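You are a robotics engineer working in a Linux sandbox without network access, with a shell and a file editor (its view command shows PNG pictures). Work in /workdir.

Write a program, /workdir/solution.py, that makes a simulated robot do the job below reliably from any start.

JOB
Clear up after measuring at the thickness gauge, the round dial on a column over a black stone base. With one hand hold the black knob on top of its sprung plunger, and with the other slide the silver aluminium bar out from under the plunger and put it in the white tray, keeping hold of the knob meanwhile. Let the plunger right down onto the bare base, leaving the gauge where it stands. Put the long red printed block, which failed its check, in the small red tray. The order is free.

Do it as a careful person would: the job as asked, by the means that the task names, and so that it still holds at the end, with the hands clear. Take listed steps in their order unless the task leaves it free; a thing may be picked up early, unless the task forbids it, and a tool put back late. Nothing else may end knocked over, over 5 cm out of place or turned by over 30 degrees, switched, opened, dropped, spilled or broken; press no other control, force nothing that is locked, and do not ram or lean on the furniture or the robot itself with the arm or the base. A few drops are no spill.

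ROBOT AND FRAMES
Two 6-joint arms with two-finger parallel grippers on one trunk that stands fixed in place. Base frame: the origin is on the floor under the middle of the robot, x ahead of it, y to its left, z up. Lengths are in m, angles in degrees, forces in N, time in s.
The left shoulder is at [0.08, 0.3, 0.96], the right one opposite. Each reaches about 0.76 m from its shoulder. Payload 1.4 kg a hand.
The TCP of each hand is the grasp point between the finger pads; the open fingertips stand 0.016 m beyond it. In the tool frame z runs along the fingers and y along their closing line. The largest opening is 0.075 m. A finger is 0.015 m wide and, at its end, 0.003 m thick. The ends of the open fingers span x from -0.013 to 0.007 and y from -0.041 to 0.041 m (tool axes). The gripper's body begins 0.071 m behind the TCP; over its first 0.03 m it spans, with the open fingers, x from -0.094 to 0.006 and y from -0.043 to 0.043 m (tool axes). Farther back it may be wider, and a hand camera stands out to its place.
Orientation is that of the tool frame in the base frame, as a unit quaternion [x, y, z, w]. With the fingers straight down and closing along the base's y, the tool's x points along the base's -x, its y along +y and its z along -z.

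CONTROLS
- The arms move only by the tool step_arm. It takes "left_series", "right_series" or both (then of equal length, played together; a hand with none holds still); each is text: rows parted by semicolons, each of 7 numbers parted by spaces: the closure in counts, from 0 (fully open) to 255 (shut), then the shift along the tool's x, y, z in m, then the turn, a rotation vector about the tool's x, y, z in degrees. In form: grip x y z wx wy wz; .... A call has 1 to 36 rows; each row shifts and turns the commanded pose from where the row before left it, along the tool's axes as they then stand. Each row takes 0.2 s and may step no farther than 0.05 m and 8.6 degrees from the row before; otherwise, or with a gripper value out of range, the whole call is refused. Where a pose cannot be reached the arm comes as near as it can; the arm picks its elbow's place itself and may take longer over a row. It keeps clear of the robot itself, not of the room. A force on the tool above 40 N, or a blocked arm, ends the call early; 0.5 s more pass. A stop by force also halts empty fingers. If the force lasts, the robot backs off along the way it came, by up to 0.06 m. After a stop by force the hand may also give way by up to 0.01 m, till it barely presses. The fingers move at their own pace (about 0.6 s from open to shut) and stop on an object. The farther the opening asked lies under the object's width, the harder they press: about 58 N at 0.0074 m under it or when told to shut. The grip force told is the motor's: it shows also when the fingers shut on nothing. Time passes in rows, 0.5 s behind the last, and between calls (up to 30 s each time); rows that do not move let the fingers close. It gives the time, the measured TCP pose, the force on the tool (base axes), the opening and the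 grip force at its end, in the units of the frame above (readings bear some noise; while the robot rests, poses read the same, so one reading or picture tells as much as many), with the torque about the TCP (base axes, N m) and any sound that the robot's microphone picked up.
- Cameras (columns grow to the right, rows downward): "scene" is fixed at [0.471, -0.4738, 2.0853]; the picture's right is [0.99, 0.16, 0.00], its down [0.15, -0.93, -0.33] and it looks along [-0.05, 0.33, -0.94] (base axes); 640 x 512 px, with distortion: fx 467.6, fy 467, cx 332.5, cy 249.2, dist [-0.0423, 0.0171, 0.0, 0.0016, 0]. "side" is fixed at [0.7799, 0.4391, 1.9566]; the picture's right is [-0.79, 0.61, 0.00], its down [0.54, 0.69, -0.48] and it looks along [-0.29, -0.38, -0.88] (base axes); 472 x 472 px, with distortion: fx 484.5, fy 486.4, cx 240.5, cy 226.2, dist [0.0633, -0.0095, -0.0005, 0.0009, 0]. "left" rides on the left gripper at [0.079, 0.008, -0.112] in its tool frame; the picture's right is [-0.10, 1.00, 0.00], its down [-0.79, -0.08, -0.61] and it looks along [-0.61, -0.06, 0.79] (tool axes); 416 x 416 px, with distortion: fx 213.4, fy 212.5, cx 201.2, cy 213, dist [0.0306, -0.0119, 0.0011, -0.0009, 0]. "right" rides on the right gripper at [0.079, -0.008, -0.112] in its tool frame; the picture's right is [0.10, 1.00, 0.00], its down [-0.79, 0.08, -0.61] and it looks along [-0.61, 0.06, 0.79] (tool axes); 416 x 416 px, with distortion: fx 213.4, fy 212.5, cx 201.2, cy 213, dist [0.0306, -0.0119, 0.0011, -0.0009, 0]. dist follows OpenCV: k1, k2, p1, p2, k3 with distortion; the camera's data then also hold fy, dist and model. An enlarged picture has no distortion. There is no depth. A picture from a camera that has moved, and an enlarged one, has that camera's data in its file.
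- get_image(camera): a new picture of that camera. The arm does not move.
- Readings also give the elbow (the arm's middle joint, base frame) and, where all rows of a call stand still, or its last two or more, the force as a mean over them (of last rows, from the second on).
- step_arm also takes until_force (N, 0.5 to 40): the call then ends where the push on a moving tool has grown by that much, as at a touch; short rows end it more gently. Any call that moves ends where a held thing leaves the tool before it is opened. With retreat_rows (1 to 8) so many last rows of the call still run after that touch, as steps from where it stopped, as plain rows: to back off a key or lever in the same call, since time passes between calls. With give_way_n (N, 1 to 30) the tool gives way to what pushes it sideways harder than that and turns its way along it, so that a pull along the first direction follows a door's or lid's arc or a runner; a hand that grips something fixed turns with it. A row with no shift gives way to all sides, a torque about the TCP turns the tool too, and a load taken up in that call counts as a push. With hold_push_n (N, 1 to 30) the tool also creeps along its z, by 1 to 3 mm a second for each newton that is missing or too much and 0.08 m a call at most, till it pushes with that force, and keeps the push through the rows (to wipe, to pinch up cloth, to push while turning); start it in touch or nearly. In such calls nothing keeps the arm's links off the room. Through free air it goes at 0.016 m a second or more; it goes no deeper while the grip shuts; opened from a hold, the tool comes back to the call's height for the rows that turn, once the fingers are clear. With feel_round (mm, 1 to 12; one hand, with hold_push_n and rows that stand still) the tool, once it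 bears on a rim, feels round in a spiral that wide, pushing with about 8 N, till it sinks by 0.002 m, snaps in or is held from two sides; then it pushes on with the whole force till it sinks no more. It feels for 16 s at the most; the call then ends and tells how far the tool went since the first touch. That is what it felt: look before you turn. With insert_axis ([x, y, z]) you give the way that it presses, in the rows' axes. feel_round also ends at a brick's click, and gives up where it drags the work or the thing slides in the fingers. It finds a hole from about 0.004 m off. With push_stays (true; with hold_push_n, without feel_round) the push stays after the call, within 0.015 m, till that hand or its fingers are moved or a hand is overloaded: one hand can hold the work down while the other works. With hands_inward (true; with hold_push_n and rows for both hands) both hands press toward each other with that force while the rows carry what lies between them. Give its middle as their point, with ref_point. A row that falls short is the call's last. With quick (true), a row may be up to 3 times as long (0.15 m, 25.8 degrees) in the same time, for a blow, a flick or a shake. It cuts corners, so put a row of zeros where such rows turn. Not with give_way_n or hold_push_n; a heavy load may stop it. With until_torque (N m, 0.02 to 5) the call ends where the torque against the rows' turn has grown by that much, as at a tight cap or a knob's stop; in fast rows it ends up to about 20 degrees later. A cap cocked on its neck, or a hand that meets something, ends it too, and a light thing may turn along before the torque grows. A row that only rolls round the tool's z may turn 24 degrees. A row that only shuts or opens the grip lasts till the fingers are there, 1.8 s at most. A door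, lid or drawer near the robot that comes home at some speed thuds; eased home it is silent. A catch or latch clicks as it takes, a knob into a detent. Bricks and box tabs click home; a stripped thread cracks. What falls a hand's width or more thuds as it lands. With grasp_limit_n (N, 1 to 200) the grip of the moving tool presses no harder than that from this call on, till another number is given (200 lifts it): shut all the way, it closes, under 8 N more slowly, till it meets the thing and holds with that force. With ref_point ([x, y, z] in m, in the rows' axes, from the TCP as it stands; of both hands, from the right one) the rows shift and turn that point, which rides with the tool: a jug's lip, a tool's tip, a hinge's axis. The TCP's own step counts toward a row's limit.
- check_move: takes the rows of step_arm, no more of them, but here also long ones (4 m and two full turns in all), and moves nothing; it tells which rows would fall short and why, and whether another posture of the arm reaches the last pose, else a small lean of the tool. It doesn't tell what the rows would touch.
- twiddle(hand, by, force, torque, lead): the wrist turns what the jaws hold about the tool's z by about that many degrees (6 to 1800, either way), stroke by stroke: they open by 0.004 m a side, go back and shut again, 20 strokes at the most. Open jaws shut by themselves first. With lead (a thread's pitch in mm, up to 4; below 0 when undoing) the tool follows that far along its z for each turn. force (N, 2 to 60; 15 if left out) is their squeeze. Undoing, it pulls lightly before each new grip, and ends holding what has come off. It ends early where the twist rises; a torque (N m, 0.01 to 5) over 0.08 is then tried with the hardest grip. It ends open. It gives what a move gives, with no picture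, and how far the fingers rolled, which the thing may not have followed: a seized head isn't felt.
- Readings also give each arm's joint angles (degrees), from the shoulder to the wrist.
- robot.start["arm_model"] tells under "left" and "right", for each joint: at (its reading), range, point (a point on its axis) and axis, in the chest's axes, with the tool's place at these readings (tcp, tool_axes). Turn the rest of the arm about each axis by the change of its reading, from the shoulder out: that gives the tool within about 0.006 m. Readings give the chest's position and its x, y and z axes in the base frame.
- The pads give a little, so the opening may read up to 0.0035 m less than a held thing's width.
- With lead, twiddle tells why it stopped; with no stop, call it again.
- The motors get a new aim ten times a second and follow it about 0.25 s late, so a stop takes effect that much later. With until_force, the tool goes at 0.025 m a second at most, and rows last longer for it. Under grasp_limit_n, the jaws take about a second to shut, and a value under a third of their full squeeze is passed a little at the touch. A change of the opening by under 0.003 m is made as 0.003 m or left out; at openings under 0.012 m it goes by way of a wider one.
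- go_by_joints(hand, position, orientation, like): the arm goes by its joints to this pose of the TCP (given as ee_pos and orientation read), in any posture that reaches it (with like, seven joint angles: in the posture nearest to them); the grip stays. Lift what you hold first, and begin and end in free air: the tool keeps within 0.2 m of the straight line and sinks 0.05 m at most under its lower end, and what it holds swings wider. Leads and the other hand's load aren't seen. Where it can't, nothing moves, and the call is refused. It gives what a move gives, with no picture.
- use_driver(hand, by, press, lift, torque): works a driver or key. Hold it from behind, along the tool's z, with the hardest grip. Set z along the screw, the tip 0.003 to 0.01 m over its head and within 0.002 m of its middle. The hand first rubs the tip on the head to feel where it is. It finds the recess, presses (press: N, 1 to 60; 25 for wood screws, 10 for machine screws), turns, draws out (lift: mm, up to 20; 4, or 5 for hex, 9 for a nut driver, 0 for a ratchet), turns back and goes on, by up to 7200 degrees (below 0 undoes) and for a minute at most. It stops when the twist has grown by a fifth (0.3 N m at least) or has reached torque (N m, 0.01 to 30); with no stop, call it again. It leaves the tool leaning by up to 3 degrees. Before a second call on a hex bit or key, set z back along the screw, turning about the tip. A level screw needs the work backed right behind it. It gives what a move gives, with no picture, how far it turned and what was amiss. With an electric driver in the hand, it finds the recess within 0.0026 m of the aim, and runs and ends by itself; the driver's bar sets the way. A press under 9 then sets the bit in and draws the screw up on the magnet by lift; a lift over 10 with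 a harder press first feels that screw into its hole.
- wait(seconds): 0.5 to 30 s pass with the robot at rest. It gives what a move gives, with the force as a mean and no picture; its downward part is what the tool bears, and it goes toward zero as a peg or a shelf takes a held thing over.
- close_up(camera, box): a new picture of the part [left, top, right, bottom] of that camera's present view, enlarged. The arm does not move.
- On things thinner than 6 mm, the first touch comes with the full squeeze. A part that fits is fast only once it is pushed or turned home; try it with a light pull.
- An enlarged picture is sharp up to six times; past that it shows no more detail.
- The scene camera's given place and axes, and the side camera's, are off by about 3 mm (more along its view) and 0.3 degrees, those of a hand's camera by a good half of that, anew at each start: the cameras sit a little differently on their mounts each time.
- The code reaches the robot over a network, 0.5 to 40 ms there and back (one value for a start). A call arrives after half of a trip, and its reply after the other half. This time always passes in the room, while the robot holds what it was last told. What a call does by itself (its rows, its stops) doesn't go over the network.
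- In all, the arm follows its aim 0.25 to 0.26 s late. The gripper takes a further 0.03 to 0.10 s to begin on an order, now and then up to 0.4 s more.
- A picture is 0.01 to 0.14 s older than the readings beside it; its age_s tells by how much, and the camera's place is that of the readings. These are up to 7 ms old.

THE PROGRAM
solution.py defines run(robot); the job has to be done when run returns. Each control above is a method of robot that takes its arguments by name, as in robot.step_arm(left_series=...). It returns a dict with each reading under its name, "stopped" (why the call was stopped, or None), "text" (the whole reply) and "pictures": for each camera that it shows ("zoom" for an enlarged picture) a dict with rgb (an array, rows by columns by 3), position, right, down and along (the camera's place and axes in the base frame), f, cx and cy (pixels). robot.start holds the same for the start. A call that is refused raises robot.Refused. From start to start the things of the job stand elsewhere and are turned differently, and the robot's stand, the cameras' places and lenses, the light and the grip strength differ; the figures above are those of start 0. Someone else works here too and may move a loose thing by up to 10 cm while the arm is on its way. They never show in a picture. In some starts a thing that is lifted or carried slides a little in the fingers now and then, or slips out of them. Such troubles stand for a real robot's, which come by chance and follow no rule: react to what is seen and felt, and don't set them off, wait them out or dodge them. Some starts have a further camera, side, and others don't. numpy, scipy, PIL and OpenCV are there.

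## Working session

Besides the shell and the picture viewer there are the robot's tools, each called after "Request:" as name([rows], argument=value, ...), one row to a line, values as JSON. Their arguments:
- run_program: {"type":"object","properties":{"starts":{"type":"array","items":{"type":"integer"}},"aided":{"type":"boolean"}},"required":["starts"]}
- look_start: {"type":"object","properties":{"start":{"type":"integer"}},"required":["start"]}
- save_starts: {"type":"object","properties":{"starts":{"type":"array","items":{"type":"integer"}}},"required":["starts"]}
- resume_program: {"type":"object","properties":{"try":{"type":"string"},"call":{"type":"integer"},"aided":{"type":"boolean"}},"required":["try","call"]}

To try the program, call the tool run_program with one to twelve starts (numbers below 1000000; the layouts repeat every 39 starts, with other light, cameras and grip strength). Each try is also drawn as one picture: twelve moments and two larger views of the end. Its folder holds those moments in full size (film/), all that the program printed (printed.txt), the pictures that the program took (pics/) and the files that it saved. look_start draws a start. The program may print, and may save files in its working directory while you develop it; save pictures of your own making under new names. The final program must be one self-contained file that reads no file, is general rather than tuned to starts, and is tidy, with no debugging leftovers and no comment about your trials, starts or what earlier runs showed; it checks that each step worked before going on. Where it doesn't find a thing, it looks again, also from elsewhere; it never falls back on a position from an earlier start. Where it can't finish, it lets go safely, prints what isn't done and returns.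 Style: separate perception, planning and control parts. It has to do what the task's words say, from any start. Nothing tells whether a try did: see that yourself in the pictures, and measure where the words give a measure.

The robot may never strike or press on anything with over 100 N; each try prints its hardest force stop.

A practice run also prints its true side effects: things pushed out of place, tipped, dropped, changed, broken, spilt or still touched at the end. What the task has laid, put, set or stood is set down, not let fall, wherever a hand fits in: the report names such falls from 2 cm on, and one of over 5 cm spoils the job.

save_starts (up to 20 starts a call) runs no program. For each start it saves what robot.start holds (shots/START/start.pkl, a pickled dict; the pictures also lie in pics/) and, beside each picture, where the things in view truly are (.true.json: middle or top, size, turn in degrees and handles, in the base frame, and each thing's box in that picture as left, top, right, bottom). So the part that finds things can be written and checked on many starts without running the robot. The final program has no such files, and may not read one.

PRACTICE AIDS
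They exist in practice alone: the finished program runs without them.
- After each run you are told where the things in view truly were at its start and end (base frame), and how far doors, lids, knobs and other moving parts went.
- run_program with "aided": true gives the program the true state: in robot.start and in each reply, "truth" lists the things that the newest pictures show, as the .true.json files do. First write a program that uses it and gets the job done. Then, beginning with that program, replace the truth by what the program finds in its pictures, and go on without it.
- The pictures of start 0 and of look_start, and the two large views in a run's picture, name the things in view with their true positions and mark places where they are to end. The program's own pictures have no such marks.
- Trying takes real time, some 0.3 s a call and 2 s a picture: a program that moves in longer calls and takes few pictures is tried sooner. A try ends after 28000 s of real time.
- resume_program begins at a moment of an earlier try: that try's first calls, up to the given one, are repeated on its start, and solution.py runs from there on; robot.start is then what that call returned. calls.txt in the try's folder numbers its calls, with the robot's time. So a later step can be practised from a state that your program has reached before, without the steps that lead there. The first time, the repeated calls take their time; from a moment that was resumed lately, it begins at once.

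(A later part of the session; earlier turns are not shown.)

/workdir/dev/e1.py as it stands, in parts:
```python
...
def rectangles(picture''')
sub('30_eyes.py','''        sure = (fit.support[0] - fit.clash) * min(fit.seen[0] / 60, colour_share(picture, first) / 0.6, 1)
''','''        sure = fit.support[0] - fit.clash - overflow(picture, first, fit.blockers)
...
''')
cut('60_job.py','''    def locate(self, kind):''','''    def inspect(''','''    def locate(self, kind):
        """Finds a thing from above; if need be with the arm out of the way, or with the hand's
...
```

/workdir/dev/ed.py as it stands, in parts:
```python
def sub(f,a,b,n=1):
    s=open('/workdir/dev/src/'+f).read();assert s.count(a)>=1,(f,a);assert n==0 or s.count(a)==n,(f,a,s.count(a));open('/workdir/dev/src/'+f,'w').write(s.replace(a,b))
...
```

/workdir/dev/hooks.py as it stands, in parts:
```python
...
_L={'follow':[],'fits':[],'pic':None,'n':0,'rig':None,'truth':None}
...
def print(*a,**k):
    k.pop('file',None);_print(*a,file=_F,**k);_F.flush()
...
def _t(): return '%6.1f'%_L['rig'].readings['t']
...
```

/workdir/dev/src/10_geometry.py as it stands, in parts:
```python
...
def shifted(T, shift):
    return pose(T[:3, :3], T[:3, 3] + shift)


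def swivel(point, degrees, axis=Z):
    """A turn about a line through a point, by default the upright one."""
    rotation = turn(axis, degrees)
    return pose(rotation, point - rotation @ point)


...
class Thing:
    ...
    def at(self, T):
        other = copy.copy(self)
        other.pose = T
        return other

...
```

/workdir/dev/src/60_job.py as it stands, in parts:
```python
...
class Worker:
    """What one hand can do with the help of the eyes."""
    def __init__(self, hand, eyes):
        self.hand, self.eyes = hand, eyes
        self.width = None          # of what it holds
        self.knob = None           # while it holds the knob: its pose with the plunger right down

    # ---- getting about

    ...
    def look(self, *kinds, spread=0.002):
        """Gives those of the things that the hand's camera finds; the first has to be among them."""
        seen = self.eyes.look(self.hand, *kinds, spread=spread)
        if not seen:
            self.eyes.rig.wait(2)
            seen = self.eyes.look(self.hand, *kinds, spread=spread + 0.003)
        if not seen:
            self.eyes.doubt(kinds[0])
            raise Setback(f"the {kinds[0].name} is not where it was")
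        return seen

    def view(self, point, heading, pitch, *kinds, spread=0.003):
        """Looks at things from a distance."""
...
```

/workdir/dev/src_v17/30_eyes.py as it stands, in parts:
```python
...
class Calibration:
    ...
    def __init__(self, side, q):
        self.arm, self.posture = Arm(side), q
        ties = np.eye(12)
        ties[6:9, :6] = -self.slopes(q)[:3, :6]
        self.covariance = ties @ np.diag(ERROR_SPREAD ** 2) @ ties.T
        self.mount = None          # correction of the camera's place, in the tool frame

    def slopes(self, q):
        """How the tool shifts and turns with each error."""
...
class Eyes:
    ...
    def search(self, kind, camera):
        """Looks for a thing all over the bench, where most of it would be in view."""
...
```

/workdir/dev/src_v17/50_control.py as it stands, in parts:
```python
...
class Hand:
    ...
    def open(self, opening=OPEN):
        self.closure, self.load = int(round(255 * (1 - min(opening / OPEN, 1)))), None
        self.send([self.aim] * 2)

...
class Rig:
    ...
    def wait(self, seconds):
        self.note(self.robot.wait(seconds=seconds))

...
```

```bash
cd /workdir; cat > /tmp/corr.py <<'E'
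import glob,re,numpy as np
rows=[]
for f in sorted(glob.glob('/workdir/runs/0*/log.txt')):
    n=int(f.split('/')[-2][:3])
    if n<10: continue
    for l in open(f):
        m=re.search(r'look#(\d+) (\w) (.*?) (\d) \[(.*?)\] \[(.*?)\] corr \[(.*?)\] \[(.*?)\] own \[(.*?)\]',l)
        if m and m[4]!='0':
            c=np.array(m[7].split(),float);s=np.array(m[8].split(),float);o=np.array(m[9].split(),float)
            rows.append((np.linalg.norm(c),np.linalg.norm(s),np.linalg.norm(o[-3:]),f.split('/')[-2],l.strip()[:170]))
print(len(rows));a=np.array([r[:3] for r in rows]);print(np.percentile(a,[50,90,99,99.7],axis=0))
for r in sorted(rows,reverse=True)[:25]: print('%.1f %.1f %.1f'%r[:3],*r[3:])
print()
for r in sorted(rows,key=lambda r:-r[2])[:25]: print('%.1f %.1f %.1f'%r[:3],*r[3:])
E
python /tmp/corr.py; ls runs | cut -c1-3 | uniq -c
```

```text
1831
[[ 1.47309199  0.3         0.3       ]
 [ 5.9245253   1.46287388  0.80622577]
 [18.3984843   4.98025931  2.32615375]
 [23.74508827  6.23714547  3.16685859]]
32.3 5.5 0.3 011_start155 104.4   look#30 l gauge,bar,plunger 3 [0.57 0.45 0.73] [356 180  46] corr [-17.3   6.7 -26.5] [2.  5.1 0.6] own [ 0.   0.2 -0.2 -0.   0.3 -0.1 -0.1]
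28.4 5.4 1.9 014_start155 18.7   look#9 r block 1 [0.8] [235] corr [  2.2 -27.5  -6.8] [-0.8  2.7 -4.6] own [-0.3  1.7 -0.7]
26.8 5.1 0.9 014_start227 227.2   look#70 l gauge,bar,plunger 3 [0.64 0.63 0.63] [386 139  39] corr [  8.1  15.4 -20.4] [ 3.3  3.7 -1. ] own [-0.   0.1  0.2 -0.1  0.1 -0.6  0.6]
25.6 4.7 0.3 019_start461 139.1   look#40 l gauge,bar,plunger 3 [0.71 0.8  0.49] [385 137  38] corr [  7.8  11.4 -21.6] [ 3.3  3.4 -0.2] own [ 0.   0.2  0.6 -0.4  0.1 -0.3  0.1]
25.0 4.5 0.3 013_start149 58.1   look#34 l gauge,bar,plunger 3 [0.72 0.8  0.45] [398 137  39] corr [  6.9  11.4 -21.2] [2.9 3.4 0. ] own [ 0.1  0.3  0.5 -0.3  0.1 -0.3 -0. ]
24.2 4.5 0.6 011_start149 50.6   look#34 l gauge,bar,plunger 3 [0.71 0.66 0.48] [392 148  37] corr [  2.8  12.  -20.8] [2.9 3.4 0.7] own [ 0.6 -0.   0.1 -0.5 -0.3  0.   0.5]
23.3 4.1 4.4 023_start794 40.8   look#17 r red tray 1 [0.51] [313] corr [ 6.4 22.4 -0.1] [ 1.7 -0.8  3.7] own [-0.6 -2.7 -3.4]
23.1 4.7 0.4 018_start422 187.7   look#41 l gauge,bar,plunger 3 [0.71 0.67 0.42] [416 140  39] corr [  2.5   9.8 -20.8] [ 3.1  3.5 -0.7] own [ 0.   0.5  0.5 -0.1  0.2 -0.3 -0.2]
23.0 4.7 0.2 015_start266 142.0   look#31 l gauge,bar,plunger 2 [0.71 0.75 0.37] [404 143  36] corr [  4.4   8.5 -20.9] [ 3.1  3.4 -0.8] own [ 0.1  0.4  0.5 -0.4  0.1 -0.2  0. ]
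21.1 3.6 1.3 010_start8 134.8   look#57 r gauge,plunger,bar 3 [0.65 0.71 0.67] [362  93 200] corr [19.9 -2.3  6.5] [ 2.7 -1.5 -1.9] own [ 0.1  0.  -0.1 -0.2 -1.3  0.3 -0.1]
20.7 4.6 0.2 018_start394 19.9   look#9 r block 1 [0.84] [168] corr [-8.3 -6.4 17.8] [ 0.4 -4.6 -0.5] own [0.2 0.  0. ]
20.6 4.7 0.2 019_start394 19.8   look#12 r block 1 [0.84] [168] corr [-8.3 -6.4 17.7] [ 0.5 -4.6 -0.5] own [0.2 0.  0. ]
20.5 2.8 2.5 014_start155 32.7   look#16 r block 1 [0.79] [291] corr [-10.8  17.4  -0.5] [0.2 0.4 2.8] own [ 1.3 -2.  -0.8]
19.7 4.6 0.2 015_start238 19.1   look#9 r block 1 [0.83] [168] corr [-7.1 -3.9 18. ] [ 0.3 -4.6 -0.1] own [ 0.2 -0.1  0.1]
19.6 4.1 2.1 015_start256 156.4   look#51 l bar 1 [0.53] [553] corr [ 11.3 -12.8  -9.6] [-3.2  0.2 -2.6] own [-0.6  0.8  1.9]
19.1 3.8 2.4 023_start794 99.0   look#27 r gauge,plunger,bar 3 [0.7  0.63 0.71] [339  65 215] corr [  9.5 -16.6  -0.2] [ 0.3 -0.1 -3.8] own [-0.2 -0.  -0.  -0.  -1.   1.5  1.6]
19.1 2.4 0.8 017_start302 281.7   look#83 l white tray 1 [0.56] [351] corr [  0.5 -17.7   7.2] [-1.5 -0.7 -1.7] own [ 0.1  0.8 -0. ]
19.0 4.6 0.2 019_start433 20.7   look#12 r block 1 [0.8] [164] corr [-6.2 -3.8 17.6] [ 0.4 -4.6 -0.3] own [ 0.1 -0.1  0.2]
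18.4 2.3 2.0 017_start302 266.2   look#79 l white tray 1 [0.43] [256] corr [ 3.6 16.  -8.4] [1.5 0.1 1.8] own [-0.6 -1.9  0.4]
18.3 5.2 0.9 017_start299 67.6   look#15 r block 1 [0.62] [185] corr [-15.8  -2.7  -8.9] [ 3.1 -3.4  2.5] own [ 0.8  0.3 -0.3]
18.1 5.9 0.5 017_start307 18.7   look#9 r block 1 [0.87] [236] corr [  0.3  -8.1 -16.2] [-0.5  5.8 -0.9] own [0.1 0.1 0.5]
17.6 2.0 1.5 018_start397 775.6   look#115 r red tray 1 [0.84] [251] corr [-16.8  -5.2   0.1] [-0.2  0.4 -1.9] own [ 1.5 -0.   0.3]
17.6 2.4 1.0 014_start202 24.3   look#9 r red tray 1 [0.74] [251] corr [-14.4 -10.    1.2] [ 0.9 -1.3 -1.8] own [0.9 0.4 0.3]
17.5 2.7 0.5 010_start0 93.3   look#29 l gauge,bar,plunger 3 [0.8  0.43 0.52] [288  65  68] corr [-5.6 16.2  3.3] [-0.8  2.   1.6] own [ 0.1 -0.   0.2 -0.2  0.1 -0.5 -0.2]
16.5 1.5 0.5 014_start202 464.3   look#494 r white tray 1 [0.58] [398] corr [-3.1  5.  15.4] [ 0.6 -0.9  1. ] own [ 0.3 -0.1 -0.4]

7.5 2.4 4.7 017_start300 132.1   look#24 r red tray 1 [0.67] [331] corr [-1.6 -7.2 -1.1] [-0.7 -0.6 -2.2] own [-0.1  0.6  4.7]
23.3 4.1 4.4 023_start794 40.8   look#17 r red tray 1 [0.51] [313] corr [ 6.4 22.4 -0.1] [ 1.7 -0.8  3.7] own [-0.6 -2.7 -3.4]
10.9 1.7 4.1 011_start118 321.8   look#85 l white tray 1 [0.58 0.39] [351  14] corr [-9.8 -4.6 -0.8] [ 0.4  0.1 -1.7] own [ 0.  -0.   0.3  0.  -0.3 -0.1  3.4  0.8  2.2]
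4.9 0.7 3.5 011_start118 275.1   look#73 l white tray 1 [0.62 0.58] [522  14] corr [ 4.2  2.5 -0.5] [-0.1 -0.1  0.7] own [-0.6 -0.  -0.3  0.   0.8 -0.  -2.5 -0.7 -2.4]
7.4 3.3 3.4 017_start300 111.5   look#19 r block 1 [0.86] [342] corr [-5.   4.8  2.6] [-0.5  1.   3.1] own [ 0.7 -0.1 -3.3]
5.0 0.4 3.2 011_start118 254.7   look#69 l white tray 1 [0.59 0.6 ] [482  29] corr [4.8 0.  1.5] [-0.1 -0.3  0.2] own [ 0.3  0.1 -0.4  0.1 -1.   0.1 -2.8 -0.  -1.6]
9.2 3.3 3.1 011_start118 295.4   look#77 l white tray 1 [0.46 0.17] [451  12] corr [7.6 5.2 0.6] [-1.  -0.2  3.1] own [-0.  -0.  -0.   0.   0.1 -0.  -0.8  0.1 -3. ]
3.6 0.9 3.1 011_start155 52.1   look#16 r red tray,block 2 [0.65 0.91] [418 203] corr [-3.   1.8 -0.7] [ 0.3  0.4 -0.8] own [-1.2  0.3 -0.1 -0.  -0.  -1.9  1.3 -0.8  2.7]
4.9 1.6 3.0 014_start202 143.3   look#33 r red tray 1 [0.69] [301] corr [-2.  -4.5  0.2] [-0.2 -0.1 -1.6] own [0.2 0.5 3. ]
8.1 1.5 2.8 010_start8 104.5   look#54 r block 1 [0.5] [322] corr [-7.5 -1.7 -2.6] [0.2 1.5 0.3] own [ 1.9  0.6 -2. ]
2.2 0.6 2.7 015_start257 71.6   look#19 r red tray 1 [0.62] [359] corr [ 1.2 -0.5 -1.8] [-0.2  0.4 -0.4] own [-2.2 -0.   1.6]
2.4 0.3 2.7 011_start149 193.4   look#67 l white tray 1 [0.58 0.54] [419 185] corr [-1.4  2.  -0. ] [-0.   0.1  0.3] own [-0.5 -0.   0.6  0.1 -0.9 -0.   1.9 -1.6 -1. ]
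20.5 2.8 2.5 014_start155 32.7   look#16 r block 1 [0.79] [291] corr [-10.8  17.4  -0.5] [0.2 0.4 2.8] own [ 1.3 -2.  -0.8]
12.0 0.8 2.4 013_start155 173.0   look#40 l gauge,bar,plunger 3 [0.69 0.63 0.64] [395 137  66] corr [ 8.1 -4.4  7.7] [-0.3 -0.6  0.5] own [-0.1  0.1  0.2 -0.1 -2.   1.4 -0. ]
19.1 3.8 2.4 023_start794 99.0   look#27 r gauge,plunger,bar 3 [0.7  0.63 0.71] [339  65 215] corr [  9.5 -16.6  -0.2] [ 0.3 -0.1 -3.8] own [-0.2 -0.  -0.  -0.  -1.   1.5  1.6]
3.9 2.0 2.4 017_start301 92.2   look#18 r red tray 1 [0.76] [288] corr [-3.4  2.  -0.2] [ 0.4  1.3 -1.5] own [ 0.2 -0.5  2.3]
4.2 0.7 2.3 014_start227 155.9   look#42 r red tray 1 [0.43] [174] corr [-2.5  2.1 -2.7] [ 0.7  0.1 -0.2] own [ 1.9 -1.1  0.8]
2.4 0.1 2.3 011_start149 213.1   look#72 l white tray 1 [0.55 0.26] [420  24] corr [ 1.9 -1.4 -0.4] [-0.1 -0.  -0. ] own [-0.7  0.  -0.6 -0.   1.4  0.  -2.   1.2 -0.1]
3.0 0.3 2.3 013_start155 94.4   look#25 r red tray,block 2 [0.66 0.87] [407 165] corr [-1.7  2.3 -0.9] [ 0.1  0.3 -0.1] own [-0.7  1.2 -0.3  0.2  0.3 -1.2  1.1 -1.4  1.5]
2.4 0.2 2.3 014_start155 71.6   look#24 r red tray,block 2 [0.67 0.89] [367 169] corr [-0.8  2.1 -0.9] [ 0.1 -0.  -0.2] own [ 0.2  0.8 -0.1 -0.  -0.3 -0.6  0.9 -1.3  1.7]
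2.9 0.2 2.2 011_start149 156.9   look#59 l white tray 1 [0.58 0.56] [418  75] corr [-2.5  0.6 -1.4] [ 0.1  0.2 -0. ] own [ 0.7  0.2 -0.6 -0.3  0.8 -0.1  2.1 -0.7 -0.2]
3.8 0.7 2.2 010_start0 160.3   look#36 l white tray,bar 2 [0.51 0.47] [503 199] corr [ 3.1  1.4 -1.7] [ 0.2 -0.3  0.6] own [ 1.1 -1.1  0.9 -0.3  0.5 -1.2 -1.6 -0.4 -1.4]
19.6 4.1 2.1 015_start256 156.4   look#51 l bar 1 [0.53] [553] corr [ 11.3 -12.8  -9.6] [-3.2  0.2 -2.6] own [-0.6  0.8  1.9]
18.4 2.3 2.0 017_start302 266.2   look#79 l white tray 1 [0.43] [256] corr [ 3.6 16.  -8.4] [1.5 0.1 1.8] own [-0.6 -1.9  0.4]
2.6 0.5 2.0 018_start428 182.2   look#37 r red tray 1 [0.74] [325] corr [ 1.1 -2.3 -0.1] [ 0.1  0.2 -0.4] own [-1.4  0.9  1.1]
      1 003
      1 004
      4 005
      1 006
      1 007
      4 008
      1 009
      4 010
      8 011
      1 012
     10 013
      4 014
     10 015
      6 016
      6 017
     12 018
      6 019
     12 020
     12 021
      5 022
      2 023
```

```bash
cd /workdir/dev; cat ed.py; cat > /tmp/e.py <<'E'
from ed import *
sub('30_eyes.py','''        self.mount = None          # correction of the camera's place, in the tool frame

''','''        self.prior = self.arm, self.posture, self.covariance
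        self.mount = None          # correction of the camera's place, in the tool frame

    def unlearn(self):
        self.arm, self.posture, self.covariance = self.prior

''')
sub('60_job.py','''        self.knob = None           # while it holds the knob: its pose with the plunger right down
''','''        self.knob = None           # while it holds the knob: its pose with the plunger right down
        self.baffled = False       # whether its last look found nothing
''')
sub('60_job.py','''        """Gives those of the things that the hand's camera finds; the first has to be among them."""
        seen = self.eyes.look(self.hand, *kinds, spread=spread)
        if not seen:
            self.eyes.rig.wait(2)
            seen = self.eyes.look(self.hand, *kinds, spread=spread + 0.003)
        if not seen:
''','''        """Gives those of the things that the hand's camera finds; the first has to be among them.
        If one look after another fails, it is the calibration that has been led astray."""
        seen = self.eyes.look(self.hand, *kinds, spread=spread)
        if not seen:
            if self.baffled:
                self.hand.calibration.unlearn()
            self.eyes.rig.wait(2)
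            seen = self.eyes.look(self.hand, *kinds, spread=spread + 0.003)
        self.baffled = not seen
        if not seen:
''')
E
PYTHONPATH=. python /tmp/e.py; diff -r src src_v17; cp inject.py inject_drop.py
cat > inject.py <<'E'


# ---------------- dev fault injection: a thing is elsewhere than it was last seen
_inj={}
def _plan():
    if not _inj:
        rng=np.random.default_rng(int(_L['rig'].robot.start['pictures']['scene']['rgb'][::50,::50].sum()))
        for n in ('block','red tray','white tray'):
            a,r=rng.uniform(0,6.28),rng.uniform(0.018,0.045)
            _inj[n]=(r*np.array([np.cos(a),np.sin(a),0]),rng.uniform(-10,10))
        _inj.pop(rng.choice(['block','red tray','red tray']));_inj['_']=None
        print('inject',_inj)
def _shift(eyes,kind):
    _plan();d=_inj.pop(kind.name,None)
    if d is not None:
        t=eyes[kind];eyes.things[kind.name]=t.at(shifted(swivel(t.middle,d[1],Z)@t.pose,d[0]));print(_t(),'INJECT',kind.name,d);_print(_t(),'inject',kind.name)
_rd=Worker.reach_down
def _reach(self,grasp,*scene):
    if len(scene)==1 and scene[0].name=='block': _shift(self.eyes,scene[0])
    return _rd(self,grasp,*scene)
Worker.reach_down=_reach
_ly=Worker.lay
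def _lay(self,tray):
    _shift(self.eyes,tray);return _ly(self,tray)
Worker.lay=_lay
E
./mk.sh inject; grep -n "HOVER\b.*=" src/*.py | head -3; grep -n "def swivel" -A4 src/10_geometry.py
```

```text
def sub(f,a,b,n=1):
    s=open('/workdir/dev/src/'+f).read();assert s.count(a)>=1,(f,a);assert n==0 or s.count(a)==n,(f,a,s.count(a));open('/workdir/dev/src/'+f,'w').write(s.replace(a,b))
def cut(f,a,b,new):
    s=open('/workdir/dev/src/'+f).read();assert s.count(a)==1,(f,a,s.count(a));i=s.index(a);j=s.index(b,i+len(a)) if b else len(s);open('/workdir/dev/src/'+f,'w').write(s[:i]+new+s[j:])
diff -r src/30_eyes.py src_v17/30_eyes.py
22d21
<         self.prior = self.arm, self.posture, self.covariance
24,26d22
< 
<     def unlearn(self):
<         self.arm, self.posture, self.covariance = self.prior
diff -r src/60_job.py src_v17/60_job.py
15d14
<         self.baffled = False       # whether its last look found nothing
88,89c87
<         """Gives those of the things that the hand's camera finds; the first has to be among them.
<         If one look after another fails, it is the calibration that has been led astray."""
---
>         """Gives those of the things that the hand's camera finds; the first has to be among them."""
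92,93d89
<             if self.baffled:
<                 self.hand.calibration.unlearn()
96d91
<         self.baffled = not seen
2682 ../solution.py
src/45_plans.py:5:HOVER = 0.009                      # of fingers or load over what they are about to go down beside
58:def swivel(point, degrees, axis=Z):
59-    """A turn about a line through a point, by default the upright one."""
60-    rotation = turn(axis, degrees)
61-    return pose(rotation, point - rotation @ point)
62-
```

Request:
run_program(starts=[496,469,470,473,477,482], aided=true)

```text
start 496: the program ran to its end; ended at 207 s after 173 calls; force stops 0; side effects: none; picture: runs/024_start496/film.png
truly, at the start (base frame, m): thickness gauge lifting knob middle [0.497, -0.02, 1.087], slid to 0.0195 (shut 0.0, open 0.04); profile offcut middle [0.502, -0.01, 0.91], turned -90.0 degrees; flake tray middle [0.579, 0.306, 0.88], turned -98.0 degrees; rough printed block middle [0.549, -0.224, 0.872], turned -166.0 degrees; red parts tray middle [0.611, -0.419, 0.873], turned -96.0 degrees; thickness gauge middle [0.53, -0.02, 0.975], turned -90.0 degrees; thickness gauge zero button middle [0.48, -0.02, 1.003], slid to -0.0 (shut 0.0, open 0.003); assembly bench prints drawer middle [0.646, -0.47, 0.745], slid to 0.0 (shut 0.0, open 0.33); thickness gauge power switch middle [0.56, -0.02, 1.037], turned to -12.0 degrees (shut -12.0, open 12.0); assembly bench fittings drawer middle [0.646, 0.08, 0.745], slid to 0.0 (shut 0.0, open 0.33); printed gear middle [0.76, 0.27, 0.869], turned -90.0 degrees; printed knob middle [0.75, -0.17, 0.871], turned -90.0 degrees; ribbon roll middle [0.78, -0.34, 0.881], turned -90.0 degrees; ribbon roll middle [0.78, -0.25, 0.881], turned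 -90.0 degrees; printed housing middle [0.78, 0.36, 0.869], turned -90.0 degrees; battery cell middle [0.765, -0.46, 0.869], turned -90.0 degrees
truly, at the end (base frame, m): thickness gauge lifting knob middle [0.497, -0.02, 1.067], slid to -0.0 (shut 0.0, open 0.04); profile offcut middle [0.582, 0.307, 0.874], turned 28.0 degrees; flake tray middle [0.579, 0.306, 0.88], turned -98.0 degrees; rough printed block middle [0.61, -0.418, 0.876], turned 176.0 degrees; red parts tray middle [0.611, -0.419, 0.873], turned -96.0 degrees; thickness gauge zero button middle [0.48, -0.02, 1.003], slid to -0.0 (shut 0.0, open 0.003); thickness gauge middle [0.53, -0.02, 0.975], turned -90.0 degrees; thickness gauge power switch middle [0.56, -0.02, 1.037], turned to -12.0 degrees (shut -12.0, open 12.0); assembly bench prints drawer middle [0.646, -0.47, 0.745], slid to 0.0 (shut 0.0, open 0.33); printed gear middle [0.76, 0.27, 0.869], turned -90.0 degrees
truly, parts that move: thickness gauge lifting knob slides from 0 (shut) to 40 (open) mm: 19.5 at the start, -0 to 32.2 on the way, -0 at the end; thickness gauge zero button slides from 0 (shut) to 3 (open) mm: -0 at the start, -0 to -0 on the way, -0 at the end; assembly bench prints drawer slides from 0 (shut) to 330 (open) mm: 0 at the start, 0 to 0 on the way, 0 at the end; thickness gauge power switch turns from -12 (shut) to 12 (open) degrees: -12 at the start, -12 to -12 on the way, -12 at the end; assembly bench fittings drawer slides from 0 (shut) to 330 (open) mm: 0 at the start, 0 to 0 on the way, 0 at the end; cell tester cradle spring contact slides from 0 (shut) to 5 (open) mm: -0 at the start, -0 to -0 on the way, -0 at the end; second printed roller bearing slides from 0 (shut) to 6 (open) mm: 0 at the start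, 0 to 0 on the way, 0 at the end; first printed roller bearing slides from 0 (shut) to 6 (open) mm: 0 at the start, 0 to 0 on the way, 0 at the end
  20.4 inject block
 157.8 inject white tray

start 469: the program ran to its end; ended at 207 s after 191 calls; force stops 0; side effects: none; picture: runs/024_start469/film.png
truly, at the start (base frame, m): thickness gauge lifting knob middle [0.547, 0.03, 1.087], slid to 0.0195 (shut 0.0, open 0.04); profile offcut middle [0.552, 0.04, 0.91], turned -90.0 degrees; flake tray middle [0.576, 0.287, 0.88], turned 107.0 degrees; rough printed block middle [0.62, -0.092, 0.872], turned -135.0 degrees; red parts tray middle [0.727, -0.277, 0.873], turned -67.0 degrees; thickness gauge zero button middle [0.53, 0.03, 1.003], slid to -0.0 (shut 0.0, open 0.003); thickness gauge middle [0.58, 0.03, 0.975], turned -90.0 degrees; assembly bench prints drawer middle [0.696, -0.42, 0.745], slid to 0.0 (shut 0.0, open 0.33); assembly bench fittings drawer middle [0.696, 0.13, 0.745], slid to 0.0 (shut 0.0, open 0.33); thickness gauge power switch middle [0.61, 0.03, 1.037], turned to -12.0 degrees (shut -12.0, open 12.0); printed gear middle [0.81, 0.32, 0.869], turned -90.0 degrees; battery cell middle [0.815, -0.41, 0.869], turned -90.0 degrees; ribbon roll middle [0.83, -0.29, 0.881], turned -90.0 degrees; printed knob middle [0.8, -0.12, 0.871], turned -90.0 degrees; ribbon roll middle [0.83, -0.2, 0.881], turned -90.0 degrees; printed housing middle [0.83, 0.41, 0.869], turned -90.0 degrees
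truly, at the end (base frame, m): thickness gauge lifting knob middle [0.547, 0.03, 1.067], slid to -0.0 (shut 0.0, open 0.04); profile offcut middle [0.579, 0.287, 0.874], turned -19.0 degrees; flake tray middle [0.576, 0.287, 0.88], turned 107.0 degrees; rough printed block middle [0.728, -0.277, 0.876], turned -157.0 degrees; red parts tray middle [0.727, -0.277, 0.873], turned -67.0 degrees; thickness gauge zero button middle [0.53, 0.03, 1.003], slid to -0.0 (shut 0.0, open 0.003); thickness gauge middle [0.58, 0.03, 0.975], turned -90.0 degrees; thickness gauge power switch middle [0.61, 0.03, 1.037], turned to -12.0 degrees (shut -12.0, open 12.0)
truly, parts that move: thickness gauge lifting knob slides from 0 (shut) to 40 (open) mm: 19.5 at the start, -0 to 29.7 on the way, -0 at the end; thickness gauge zero button slides from 0 (shut) to 3 (open) mm: -0 at the start, -0 to -0 on the way, -0 at the end; assembly bench prints drawer slides from 0 (shut) to 330 (open) mm: 0 at the start, 0 to 0 on the way, 0 at the end; assembly bench fittings drawer slides from 0 (shut) to 330 (open) mm: 0 at the start, 0 to 0 on the way, 0 at the end; thickness gauge power switch turns from -12 (shut) to 12 (open) degrees: -12 at the start, -12 to -12 on the way, -12 at the end; tag printer print button slides from 0 (shut) to 3 (open) mm: -0 at the start, -0 to -0 on the way, -0 at the end; second printed roller bearing slides from 0 (shut) to 6 (open) mm: 0 at the start, 0 to 0 on the way, 0 at the end; first printed roller bearing slides from 0 (shut) to 6 (open) mm: 0 at the start, 0 to 0 on the way, 0 at the end
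  42.6 inject red tray
 165.5 inject white tray

start 470: the program ran to its end; ended at 256 s after 192 calls; force stops 0; side effects: none; picture: runs/024_start470/film.png
truly, at the start (base frame, m): thickness gauge lifting knob middle [0.497, -0.02, 1.087], slid to 0.0195 (shut 0.0, open 0.04); profile offcut middle [0.502, -0.01, 0.91], turned -90.0 degrees; flake tray middle [0.593, 0.198, 0.88], turned 78.0 degrees; rough printed block middle [0.626, -0.275, 0.872], turned 91.0 degrees; red parts tray middle [0.614, -0.405, 0.873], turned 116.0 degrees; thickness gauge middle [0.53, -0.02, 0.975], turned -90.0 degrees; thickness gauge zero button middle [0.48, -0.02, 1.003], slid to -0.0 (shut 0.0, open 0.003); assembly bench prints drawer middle [0.646, -0.47, 0.745], slid to 0.0 (shut 0.0, open 0.33); assembly bench fittings drawer middle [0.646, 0.08, 0.745], slid to 0.0 (shut 0.0, open 0.33); thickness gauge power switch middle [0.56, -0.02, 1.037], turned to -12.0 degrees (shut -12.0, open 12.0); printed gear middle [0.76, 0.27, 0.869], turned -90.0 degrees; printed knob middle [0.75, -0.17, 0.871], turned -90.0 degrees; ribbon roll middle [0.78, -0.34, 0.881], turned -90.0 degrees; ribbon roll middle [0.78, -0.25, 0.881], turned -90.0 degrees; printed housing middle [0.78, 0.36, 0.869], turned -90.0 degrees; battery cell middle [0.765, -0.46, 0.869], turned -90.0 degrees
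truly, at the end (base frame, m): thickness gauge lifting knob middle [0.497, -0.02, 1.067], slid to -0.0 (shut 0.0, open 0.04); profile offcut middle [0.596, 0.2, 0.874], turned 21.0 degrees; flake tray middle [0.593, 0.198, 0.88], turned 78.0 degrees; rough printed block middle [0.609, -0.404, 0.876], turned 28.0 degrees; red parts tray middle [0.609, -0.404, 0.873], turned 118.0 degrees; thickness gauge zero button middle [0.48, -0.02, 1.003], slid to -0.0 (shut 0.0, open 0.003); thickness gauge middle [0.53, -0.02, 0.975], turned -90.0 degrees; thickness gauge power switch middle [0.56, -0.02, 1.037], turned to -12.0 degrees (shut -12.0, open 12.0); assembly bench prints drawer middle [0.646, -0.47, 0.745], slid to 0.0 (shut 0.0, open 0.33); printed gear middle [0.76, 0.27, 0.869], turned -90.0 degrees
truly, parts that move: thickness gauge lifting knob slides from 0 (shut) to 40 (open) mm: 19.5 at the start, -0 to 33.2 on the way, -0 at the end; thickness gauge zero button slides from 0 (shut) to 3 (open) mm: -0 at the start, -0 to -0 on the way, -0 at the end; assembly bench prints drawer slides from 0 (shut) to 330 (open) mm: 0 at the start, 0 to 0 on the way, 0 at the end; assembly bench fittings drawer slides from 0 (shut) to 330 (open) mm: 0 at the start, 0 to 0 on the way, 0 at the end; thickness gauge power switch turns from -12 (shut) to 12 (open) degrees: -12 at the start, -12 to -12 on the way, -12 at the end; cell tester cradle spring contact slides from 0 (shut) to 5 (open) mm: -0 at the start, -0 to -0 on the way, -0 at the end; second printed roller bearing slides from 0 (shut) to 6 (open) mm: 0 at the start, 0 to 0 on the way, 0 at the end; first printed roller bearing slides from 0 (shut) to 6 (open) mm: 0 at the start, 0 to 0 on the way, 0 at the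 end
  23.2 the block is not where it was
  75.1 inject red tray
 207.4 inject white tray

start 473: the program ran to its end; ended at 287 s after 226 calls; force stops 0; side effects: none; picture: runs/024_start473/film.png
truly, at the start (base frame, m): thickness gauge lifting knob middle [0.497, 0.08, 1.087], slid to 0.0195 (shut 0.0, open 0.04); profile offcut middle [0.502, 0.09, 0.91], turned -90.0 degrees; flake tray middle [0.563, 0.304, 0.88], turned 153.0 degrees; rough printed block middle [0.566, -0.276, 0.872], turned 180.0 degrees; red parts tray middle [0.483, -0.324, 0.873], turned 174.0 degrees; thickness gauge middle [0.53, 0.08, 0.975], turned -90.0 degrees; assembly bench prints drawer middle [0.646, -0.37, 0.745], slid to 0.0 (shut 0.0, open 0.33); assembly bench fittings drawer middle [0.646, 0.18, 0.745], slid to 0.0 (shut 0.0, open 0.33); thickness gauge power switch middle [0.56, 0.08, 1.037], turned to -12.0 degrees (shut -12.0, open 12.0); printed gear middle [0.76, 0.37, 0.869], turned -90.0 degrees; battery cell middle [0.765, -0.36, 0.869], turned -90.0 degrees; ribbon roll middle [0.78, -0.24, 0.881], turned -90.0 degrees; printed bracket middle [0.75, 0.12, 0.877], turned -90.0 degrees; first printed roller bearing middle [0.79, 0.28, 0.879], slid to 0.0 (shut 0.0, open 0.006); printed roller middle [0.79, 0.28, 0.868], turned -90.0 degrees; battery cell middle [0.765, -0.45, 0.869], turned -90.0 degrees
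truly, at the end (base frame, m): thickness gauge lifting knob middle [0.497, 0.08, 1.067], slid to -0.0 (shut 0.0, open 0.04); profile offcut middle [0.568, 0.305, 0.874], turned 27.0 degrees; flake tray middle [0.563, 0.304, 0.88], turned 153.0 degrees; rough printed block middle [0.511, -0.401, 0.876], turned 80.0 degrees; red parts tray middle [0.511, -0.401, 0.873], turned 171.0 degrees; thickness gauge zero button middle [0.48, 0.08, 1.003], slid to -0.0 (shut 0.0, open 0.003); thickness gauge middle [0.53, 0.08, 0.975], turned -90.0 degrees; thickness gauge power switch middle [0.56, 0.08, 1.037], turned to -12.0 degrees (shut -12.0, open 12.0); assembly bench prints drawer middle [0.646, -0.37, 0.745], slid to 0.0 (shut 0.0, open 0.33); assembly bench fittings drawer middle [0.646, 0.18, 0.745], slid to 0.0 (shut 0.0, open 0.33); printed gear middle [0.76, 0.37, 0.869], turned -90.0 degrees
truly, parts that move: thickness gauge lifting knob slides from 0 (shut) to 40 (open) mm: 19.5 at the start, -0 to 31.8 on the way, -0 at the end; assembly bench prints drawer slides from 0 (shut) to 330 (open) mm: 0 at the start, 0 to 0 on the way, 0 at the end; assembly bench fittings drawer slides from 0 (shut) to 330 (open) mm: 0 at the start, 0 to 0 on the way, 0 at the end; thickness gauge power switch turns from -12 (shut) to 12 (open) degrees: -12 at the start, -12 to -12 on the way, -12 at the end; first printed roller bearing slides from 0 (shut) to 6 (open) mm: 0 at the start, 0 to 0 on the way, 0 at the end; thickness gauge zero button slides from 0 (shut) to 3 (open) mm: -0 at the start, -0 to -0 on the way, -0 at the end; second printed roller bearing slides from 0 (shut) to 6 (open) mm: 0 at the start, 0 to 0 on the way, 0 at the end; third printed roller bearing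 slides from 0 (shut) to 6 (open) mm: 0 at the start, 0 to 0 on the way, 0 at the end
  23.8 inject block
  68.8 the red tray is not where it was
 224.8 inject white tray
 235.6 the white tray is not where it was

start 477: the program ran to its end; ended at 254 s after 176 calls; force stops 0; side effects: none; picture: runs/024_start477/film.png
truly, at the start (base frame, m): thickness gauge lifting knob middle [0.497, 0.03, 1.087], slid to 0.0195 (shut 0.0, open 0.04); profile offcut middle [0.502, 0.04, 0.91], turned -90.0 degrees; flake tray middle [0.597, 0.24, 0.88], turned -29.0 degrees; rough printed block middle [0.59, -0.21, 0.872], turned 160.0 degrees; red parts tray middle [0.544, -0.462, 0.873], turned 17.0 degrees; thickness gauge middle [0.53, 0.03, 0.975], turned -90.0 degrees; thickness gauge zero button middle [0.48, 0.03, 1.003], slid to -0.0 (shut 0.0, open 0.003); assembly bench prints drawer middle [0.646, -0.42, 0.745], slid to 0.0 (shut 0.0, open 0.33); assembly bench fittings drawer middle [0.646, 0.13, 0.745], slid to 0.0 (shut 0.0, open 0.33); thickness gauge power switch middle [0.56, 0.03, 1.037], turned to -12.0 degrees (shut -12.0, open 12.0); printed gear middle [0.76, 0.32, 0.869], turned -90.0 degrees; ribbon roll middle [0.78, -0.29, 0.881], turned -90.0 degrees; battery cell middle [0.765, -0.41, 0.869], turned -90.0 degrees; ribbon roll middle [0.78, -0.2, 0.881], turned -90.0 degrees; printed knob middle [0.75, -0.12, 0.871], turned -90.0 degrees; first printed roller bearing middle [0.79, 0.23, 0.879], slid to 0.0 (shut 0.0, open 0.006)
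truly, at the end (base frame, m): thickness gauge lifting knob middle [0.497, 0.03, 1.067], slid to -0.0 (shut 0.0, open 0.04); profile offcut middle [0.6, 0.239, 0.874], turned 32.0 degrees; flake tray middle [0.597, 0.24, 0.88], turned -29.0 degrees; rough printed block middle [0.544, -0.464, 0.876], turned 105.0 degrees; red parts tray middle [0.545, -0.462, 0.873], turned 15.0 degrees; thickness gauge zero button middle [0.48, 0.03, 1.003], slid to -0.0 (shut 0.0, open 0.003); thickness gauge power switch middle [0.56, 0.03, 1.037], turned to -12.0 degrees (shut -12.0, open 12.0); thickness gauge middle [0.53, 0.03, 0.975], turned -90.0 degrees; assembly bench prints drawer middle [0.646, -0.42, 0.745], slid to 0.0 (shut 0.0, open 0.33); printed gear middle [0.76, 0.32, 0.869], turned -90.0 degrees; assembly bench fittings drawer middle [0.646, 0.13, 0.745], slid to 0.0 (shut 0.0, open 0.33)
truly, parts that move: thickness gauge lifting knob slides from 0 (shut) to 40 (open) mm: 19.5 at the start, -0 to 30.6 on the way, -0 at the end; thickness gauge zero button slides from 0 (shut) to 3 (open) mm: -0 at the start, -0 to -0 on the way, -0 at the end; assembly bench prints drawer slides from 0 (shut) to 330 (open) mm: 0 at the start, 0 to 0 on the way, 0 at the end; assembly bench fittings drawer slides from 0 (shut) to 330 (open) mm: 0 at the start, 0 to 0 on the way, 0 at the end; thickness gauge power switch turns from -12 (shut) to 12 (open) degrees: -12 at the start, -12 to -12 on the way, -12 at the end; first printed roller bearing slides from 0 (shut) to 6 (open) mm: 0 at the start, 0 to 0 on the way, 0 at the end; second printed roller bearing slides from 0 (shut) to 6 (open) mm: 0 at the start, 0 to 0 on the way, 0 at the end; third printed roller bearing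 slides from 0 (shut) to 6 (open) mm: 0 at the start, 0 to 0 on the way, 0 at the end
  24.1 the block is not where it was
  72.6 inject block
  79.7 the block is not where it was
 209.6 inject white tray

start 482: the program ran to its end; ended at 207 s after 168 calls; force stops 0; side effects: none; picture: runs/024_start482/film.png
truly, at the start (base frame, m): thickness gauge lifting knob middle [0.497, -0.02, 1.087], slid to 0.0195 (shut 0.0, open 0.04); profile offcut middle [0.502, -0.01, 0.91], turned -90.0 degrees; flake tray middle [0.525, 0.32, 0.88], turned 105.0 degrees; rough printed block middle [0.578, -0.208, 0.872], turned -82.0 degrees; red parts tray middle [0.56, -0.471, 0.873], turned 167.0 degrees; thickness gauge middle [0.53, -0.02, 0.975], turned -90.0 degrees; thickness gauge zero button middle [0.48, -0.02, 1.003], slid to -0.0 (shut 0.0, open 0.003); assembly bench prints drawer middle [0.646, -0.47, 0.745], slid to 0.0 (shut 0.0, open 0.33); assembly bench fittings drawer middle [0.646, 0.08, 0.745], slid to 0.0 (shut 0.0, open 0.33); thickness gauge power switch middle [0.56, -0.02, 1.037], turned to -12.0 degrees (shut -12.0, open 12.0); printed gear middle [0.76, 0.27, 0.869], turned -90.0 degrees; printed knob middle [0.75, -0.17, 0.871], turned -90.0 degrees; ribbon roll middle [0.78, -0.34, 0.881], turned -90.0 degrees; ribbon roll middle [0.78, -0.25, 0.881], turned -90.0 degrees; printed housing middle [0.78, 0.36, 0.869], turned -90.0 degrees; battery cell middle [0.765, -0.46, 0.869], turned -90.0 degrees
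truly, at the end (base frame, m): thickness gauge lifting knob middle [0.497, -0.02, 1.067], slid to -0.0 (shut 0.0, open 0.04); profile offcut middle [0.529, 0.32, 0.874], turned -18.0 degrees; flake tray middle [0.525, 0.32, 0.88], turned 105.0 degrees; rough printed block middle [0.565, -0.474, 0.876], turned -104.0 degrees; red parts tray middle [0.566, -0.471, 0.873], turned 165.0 degrees; thickness gauge zero button middle [0.48, -0.02, 1.003], slid to -0.0 (shut 0.0, open 0.003); thickness gauge middle [0.53, -0.02, 0.975], turned -90.0 degrees; thickness gauge power switch middle [0.56, -0.02, 1.037], turned to -12.0 degrees (shut -12.0, open 12.0); assembly bench prints drawer middle [0.646, -0.47, 0.745], slid to 0.0 (shut 0.0, open 0.33)
truly, parts that move: thickness gauge lifting knob slides from 0 (shut) to 40 (open) mm: 19.5 at the start, -0 to 34.4 on the way, -0 at the end; thickness gauge zero button slides from 0 (shut) to 3 (open) mm: -0 at the start, -0 to -0 on the way, -0 at the end; assembly bench prints drawer slides from 0 (shut) to 330 (open) mm: 0 at the start, 0 to 0 on the way, 0 at the end; assembly bench fittings drawer slides from 0 (shut) to 330 (open) mm: 0 at the start, 0 to 0 on the way, 0 at the end; thickness gauge power switch turns from -12 (shut) to 12 (open) degrees: -12 at the start, -12 to -12 on the way, -12 at the end; second printed roller bearing slides from 0 (shut) to 6 (open) mm: 0 at the start, 0 to 0 on the way, 0 at the end; first printed roller bearing slides from 0 (shut) to 6 (open) mm: 0 at the start, 0 to 0 on the way, 0 at the end; third printed roller bearing slides from 0 (shut) to 6 (open) mm: 0 at the start, 0 to 0 on the way, 0 at the end
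  19.3 inject block
 141.2 inject white tray
 149.6 the white tray is not where it was
```

```bash
cd /workdir/runs; for s in 496 469 470 473 477 482; do echo == $s; grep -E "INJECT|SETBACK|look#" 024_start$s/log.txt | grep -A4 -E "INJECT|SETBACK" | cut -c1-170; done
```

```text
== 496
  20.4 INJECT block (array([0.02  , 0.0087, 0.    ]), -0.2545524744566947)
  25.1   look#15 r block 1 [0.94] [322] corr [14.2  6.6 -0.7] [ 0.5 -1.  -0.2] own [-2.3 -1.   0.1]
  30.1   look#16 r block 1 [0.94] [295] corr [-0.1  1.5 -0.7] [-0.   0.2  0.2] own [-0.1 -0.3 -0.1]
  31.3   look#17 r block 1 [0.95] [306] corr [-0.3  0.5 -0.6] [0.1 0.1 0. ] own [ 0.1 -0.2  0. ]
  32.5   look#18 r block 1 [0.96] [308] corr [0.2 0.3 0.4] [ 0.  -0.1  0. ] own [-0.  -0.1 -0.1]
--
 157.8 INJECT white tray (array([ 0.0147, -0.0264,  0.    ]), 1.703920588026742)
 165.7   look#43 l white tray 1 [0.55] [360] corr [ 10.3 -26.4   0.9] [-1.2 -0.8 -1.4] own [-0.8  2.7 -1.7]
 173.2   look#44 l white tray 1 [0.64] [423] corr [-1.  -0.1 -0. ] [0.1 0.2 0.5] own [ 0.1  0.1 -0.3]
 187.2   look#45 l white tray 1 [0.65] [429] corr [ 0.1  0.2 -0.3] [ 0.1 -0.1  0. ] own [ 0.1  0.1 -0. ]
 202.9   look#47 r gauge,plunger 2 [0.71 0.72] [263  72] corr [ 0.2 -0.4  0.5] [-0.  -0.  -0.1] own [0.1 0.  0.1 0.1]
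== 469
  42.6 INJECT red tray (array([0.0178, 0.0148, 0.    ]), 9.84815217923708)
  59.6   look#23 r block 1 [0.87] [316] corr [-0.6  2.5  0.2] [ 0.9 -0.2  0.3] own [ 0.3 -0.1 -0.1]
  63.4   look#26 r block 1 [0.86] [261] corr [ 2.  -2.1 -1. ] [-0.1 -0.4 -0.3] own [-0.3  0.2  0. ]
  65.5   look#27 r block 1 [0.82] [268] corr [-0.9 -0.4  0.7] [0.1 0.1 0.3] own [ 0.3  0.2 -0.2]
  67.5   look#28 r block 1 [0.83] [276] corr [ 0.1 -0.1  0. ] [0.1 0.1 0.1] own [-0.1  0.1 -0.1]
--
 165.5 INJECT white tray (array([0.0234, 0.0024, 0.    ]), 4.013282798973673)
 170.7   look#51 l white tray 1 [0.63] [460] corr [14.1 -1.9 -0.7] [ 0.1 -0.1  1. ] own [-1.9  0.5 -1.6]
 174.4   look#52 l white tray 1 [0.63] [413] corr [-0.8 -0.2  0.6] [0.2 0.  0.1] own [ 0.1  0.1 -0.1]
 187.1   look#53 l white tray 1 [0.58] [428] corr [-0.5  0.3 -0.6] [-0.   0.3  0.1] own [-0.2 -0.3 -0. ]
 202.4   look#55 r gauge,plunger 2 [0.69 0.62] [271  75] corr [ 0.2 -0.2 -0.2] [-0.1  0.1 -0.1] own [ 0.1 -0.1  0.   0. ]
== 470
  23.2 SETBACK the block is not where it was
  62.1   look#17 r block 1 [0.84] [230] corr [-0.2 -1.5  1.8] [0.  1.1 0.1] own [ 0.   0.1 -0.1]
  65.8   look#19 r block 1 [0.82] [281] corr [-0.   2.6 -0.7] [-0.2 -0.   0.1] own [-0.  -0.3 -0. ]
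  67.0   look#20 r block 1 [0.8] [299] corr [ 0.   0.6 -1. ] [-0.1  0.1  0. ] own [-0.1 -0.1  0. ]
  68.1   look#21 r block 1 [0.8] [313] corr [ 0.  -0.   0.1] [-0. -0.  0.] own [ 0. -0. -0.]
  75.1 INJECT red tray (array([ 0.0242, -0.0178,  0.    ]), -9.92553897252517)
  94.2   look#24 r block 1 [0.88] [290] corr [ 0.6 -0.7  2.1] [ 0.  -0.8  0.1] own [ 0.5  0.3 -0.2]
  98.0   look#26 r block 1 [0.83] [298] corr [ 0.9 -1.2 -0.6] [-0.2  0.5 -0.2] own [-0.6  0.1  0.1]
 100.1   look#27 r block 1 [0.83] [309] corr [-0.4  0.4 -0.5] [-0.1  0.1 -0. ] own [-0.  -0.1  0. ]
 113.2   look#28 r red tray 1 [0.65] [319] corr [ 2.   2.6 -0.3] [-1.  -1.2 -0. ] own [ 0.  -0.4  0.1]
--
 207.4 INJECT white tray (array([-0.0085, -0.0169,  0.    ]), -2.372599119857208)
 214.7   look#50 l white tray 1 [0.6] [358] corr [ -5.7 -18.2   0.6] [-0.3  0.4 -2.2] own [0.7 1.8 0.4]
 220.3   look#51 l white tray 1 [0.63] [419] corr [-0.2 -2.4  0.4] [-0.1 -0.1 -0.3] own [0.1 0.2 0.1]
 222.3   look#52 l white tray 1 [0.63] [433] corr [ 0.1 -0.  -0. ] [0.1 0.  0. ] own [-0.1  0.1 -0. ]
 235.1   look#53 l white tray 1 [0.61] [427] corr [-0.1  0.6 -1.4] [0.1 0.  0.1] own [-0.2 -0.5 -0. ]
== 473
  23.8 INJECT block (array([ 0.0199, -0.0083,  0.    ]), 6.522377807082009)
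  31.4   look#20 r block 1 [0.65] [234] corr [13.3 -7.8 -0.3] [-1.  -0.9  3.1] own [-0.9  0.5 -1.9]
  41.8   look#21 r block 1 [0.79] [385] corr [ 5.9 -2.2  1.9] [-0.5  1.6  0.3] own [-0.9  0.1 -0.4]
  46.2   look#22 r block 1 [0.73] [407] corr [-0.1 -0.3 -0.1] [0.1 0.5 0.1] own [-0.2  0.1 -0.3]
  65.9   look#23 r red tray 0 [0.3] [245] corr [0. 0. 0.] [0. 0. 0.] own [ 0.6 -1.8  0.9]
--
  68.8 SETBACK the red tray is not where it was
  98.1   look#27 r red tray 1 [0.66] [203] corr [-14.3   6.4  -0.6] [ 0.7  2.  -1.4] own [ 1.  -0.7  1.6]
 101.2   look#28 r red tray 1 [0.61] [318] corr [-0.7  0.3 -0.4] [ 0.2 -1.2  0.4] own [ 0.1 -0.  -0.2]
 108.8   look#29 r red tray 1 [0.63] [311] corr [ 0.1 -1.3  0.1] [-0.1 -0.4  0. ] own [-0.   0.6 -0.1]
 116.4   look#30 r red tray 1 [0.64] [328] corr [-0.3  0.1 -0. ] [ 0.1 -0.2  0.1] own [ 0.2  0.  -0.1]
--
 224.8 INJECT white tray (array([0.0403, 0.0045, 0.    ]), -6.239148099044778)
 232.2   look#55 l white tray 0 [0.2] [406] corr [0. 0. 0.] [0. 0. 0.] own [-0.2 -0.6  2.2]
 235.6   look#56 l white tray 0 [0.23] [409] corr [0. 0. 0.] [0. 0. 0.] own [-0.3 -0.7  1.8]
 235.6 SETBACK the white tray is not where it was
 251.4   look#59 l white tray 1 [0.6] [417] corr [-4.2  4.3 -3.8] [ 1.3  3.2 -1.1] own [-0.  -0.4  0.9]
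 254.3   look#60 l white tray 1 [0.59] [452] corr [0.5 0.1 0.1] [ 0.1 -0.1 -0. ] own [-0.  0.  0.]
 267.1   look#61 l white tray 1 [0.64] [431] corr [-0.1 -0.4 -0.7] [-0.1 -0.  -0. ] own [0.1 0.1 0.1]
 282.2   look#63 r gauge,plunger 2 [0.63 0.6 ] [294  73] corr [-0.2  0.2 -0.7] [-0.2  0.2  0. ] own [ 0.1 -0.1 -0.2  0.1]
== 477
  24.1 SETBACK the block is not where it was
  72.6   look#21 r block 1 [0.82] [240] corr [ 1.9  2.6 -7.5] [ 0.2  6.2 -0.8] own [-0.3 -0.3  0. ]
  72.6 INJECT block (array([-0.0374, -0.0207,  0.    ]), -0.16706974481016346)
  76.9   look#24 r block 0 [0.3] [334] corr [0. 0. 0.] [0. 0. 0.] own [-0.8  1.8  0.3]
  79.7   look#25 r block 0 [0.28] [202] corr [0. 0. 0.] [0. 0. 0.] own [ 3.1  1.6 -1. ]
  79.7 SETBACK the block is not where it was
 109.6   look#29 r block 1 [0.85] [286] corr [-0.7  0.7 -1.2] [ 0.   0.4 -0.2] own [-0.1 -0.1  0.1]
 113.5   look#32 r block 1 [0.89] [294] corr [ 1.  -2.   0.7] [-0.1  0.2 -0.2] own [-0.3  0.4  0.1]
 114.7   look#33 r block 1 [0.89] [309] corr [-0.  -0.2 -0. ] [ 0.   0.1 -0.1] own [-0.   0.1  0. ]
 126.0   look#34 r red tray 1 [0.62] [376] corr [ 2.1  6.8 -3.8] [1.5 0.  0.7] own [-0.3 -0.6 -0.2]
--
 209.6 INJECT white tray (array([ 0.0202, -0.0099,  0.    ]), -1.0741456455269915)
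 217.7   look#56 l white tray 1 [0.61] [298] corr [17.5 -9.9 -0. ] [-1.1 -2.1 -1.4] own [-2.   0.4  1.1]
 222.3   look#57 l white tray 1 [0.58] [415] corr [-0.  -0.4 -0.1] [0.  0.  0.8] own [-0.   0.1 -0.5]
 234.4   look#58 l white tray 1 [0.56] [423] corr [-0.2 -0.1 -0.1] [ 0.  0. -0.] own [0.1 0.2 0. ]
 249.9   look#60 r gauge,plunger 2 [0.67 0.61] [287  82] corr [ 0.2 -0.4 -0.6] [-0.1  0.1 -0.1] own [ 0.1 -0.1  0.2 -0.2]
== 482
  19.3 INJECT block (array([-0.0285,  0.0003,  0.    ]), 3.519296092582236)
  23.5   look#14 r block 1 [0.82] [247] corr [-18.   -1.1  -0.6] [-0.1  0.4  2. ] own [ 3.7  0.1 -1.1]
  27.5   look#15 r block 1 [0.88] [299] corr [-1.8  0.4  0.3] [ 0.  -0.2  0.3] own [ 0.5 -0.  -0.2]
  38.9   look#16 r red tray 1 [0.67] [460] corr [12.7  3.2 -0.4] [ 0.2 -1.3 -0.1] own [-1.4 -0.5  1.2]
  43.0   look#17 r red tray 1 [0.64] [308] corr [ 0.5 -0.5 -1.6] [ 0.   0.1 -0.3] own [-0.1  0.   0.2]
--
 141.2 INJECT white tray (array([ 0.0003, -0.0277,  0.    ]), -1.9670105501156083)
 146.2   look#41 l white tray 0 [0.35] [428] corr [0. 0. 0.] [0. 0. 0.] own [0.4 0.6 1.7]
 149.6   look#42 l white tray 0 [0.37] [416] corr [0. 0. 0.] [0. 0. 0.] own [0.4 1.  1.2]
 149.6 SETBACK the white tray is not where it was
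 160.0   look#44 l white tray 1 [0.56] [424] corr [-0.9 -4.6  1.1] [-0.2 -0.1 -0.7] own [0.1 0.4 0.2]
 163.7   look#45 l white tray 1 [0.57] [470] corr [-0.7 -0.   0.6] [-0.1 -0.   0. ] own [ 0.1 -0.  -0. ]
 175.7   look#46 l white tray 1 [0.66] [428] corr [-0.3  0.5 -0. ] [-0.   0.1  0.1] own [ 0.1 -0.5 -0. ]
 202.4   look#48 r gauge,plunger 2 [0.71 0.65] [267  72] corr [ 0.7 -0.4 -0.7] [-0.   0.1 -0.1] own [ 0.2 -0.5 -0.   0.1]
```

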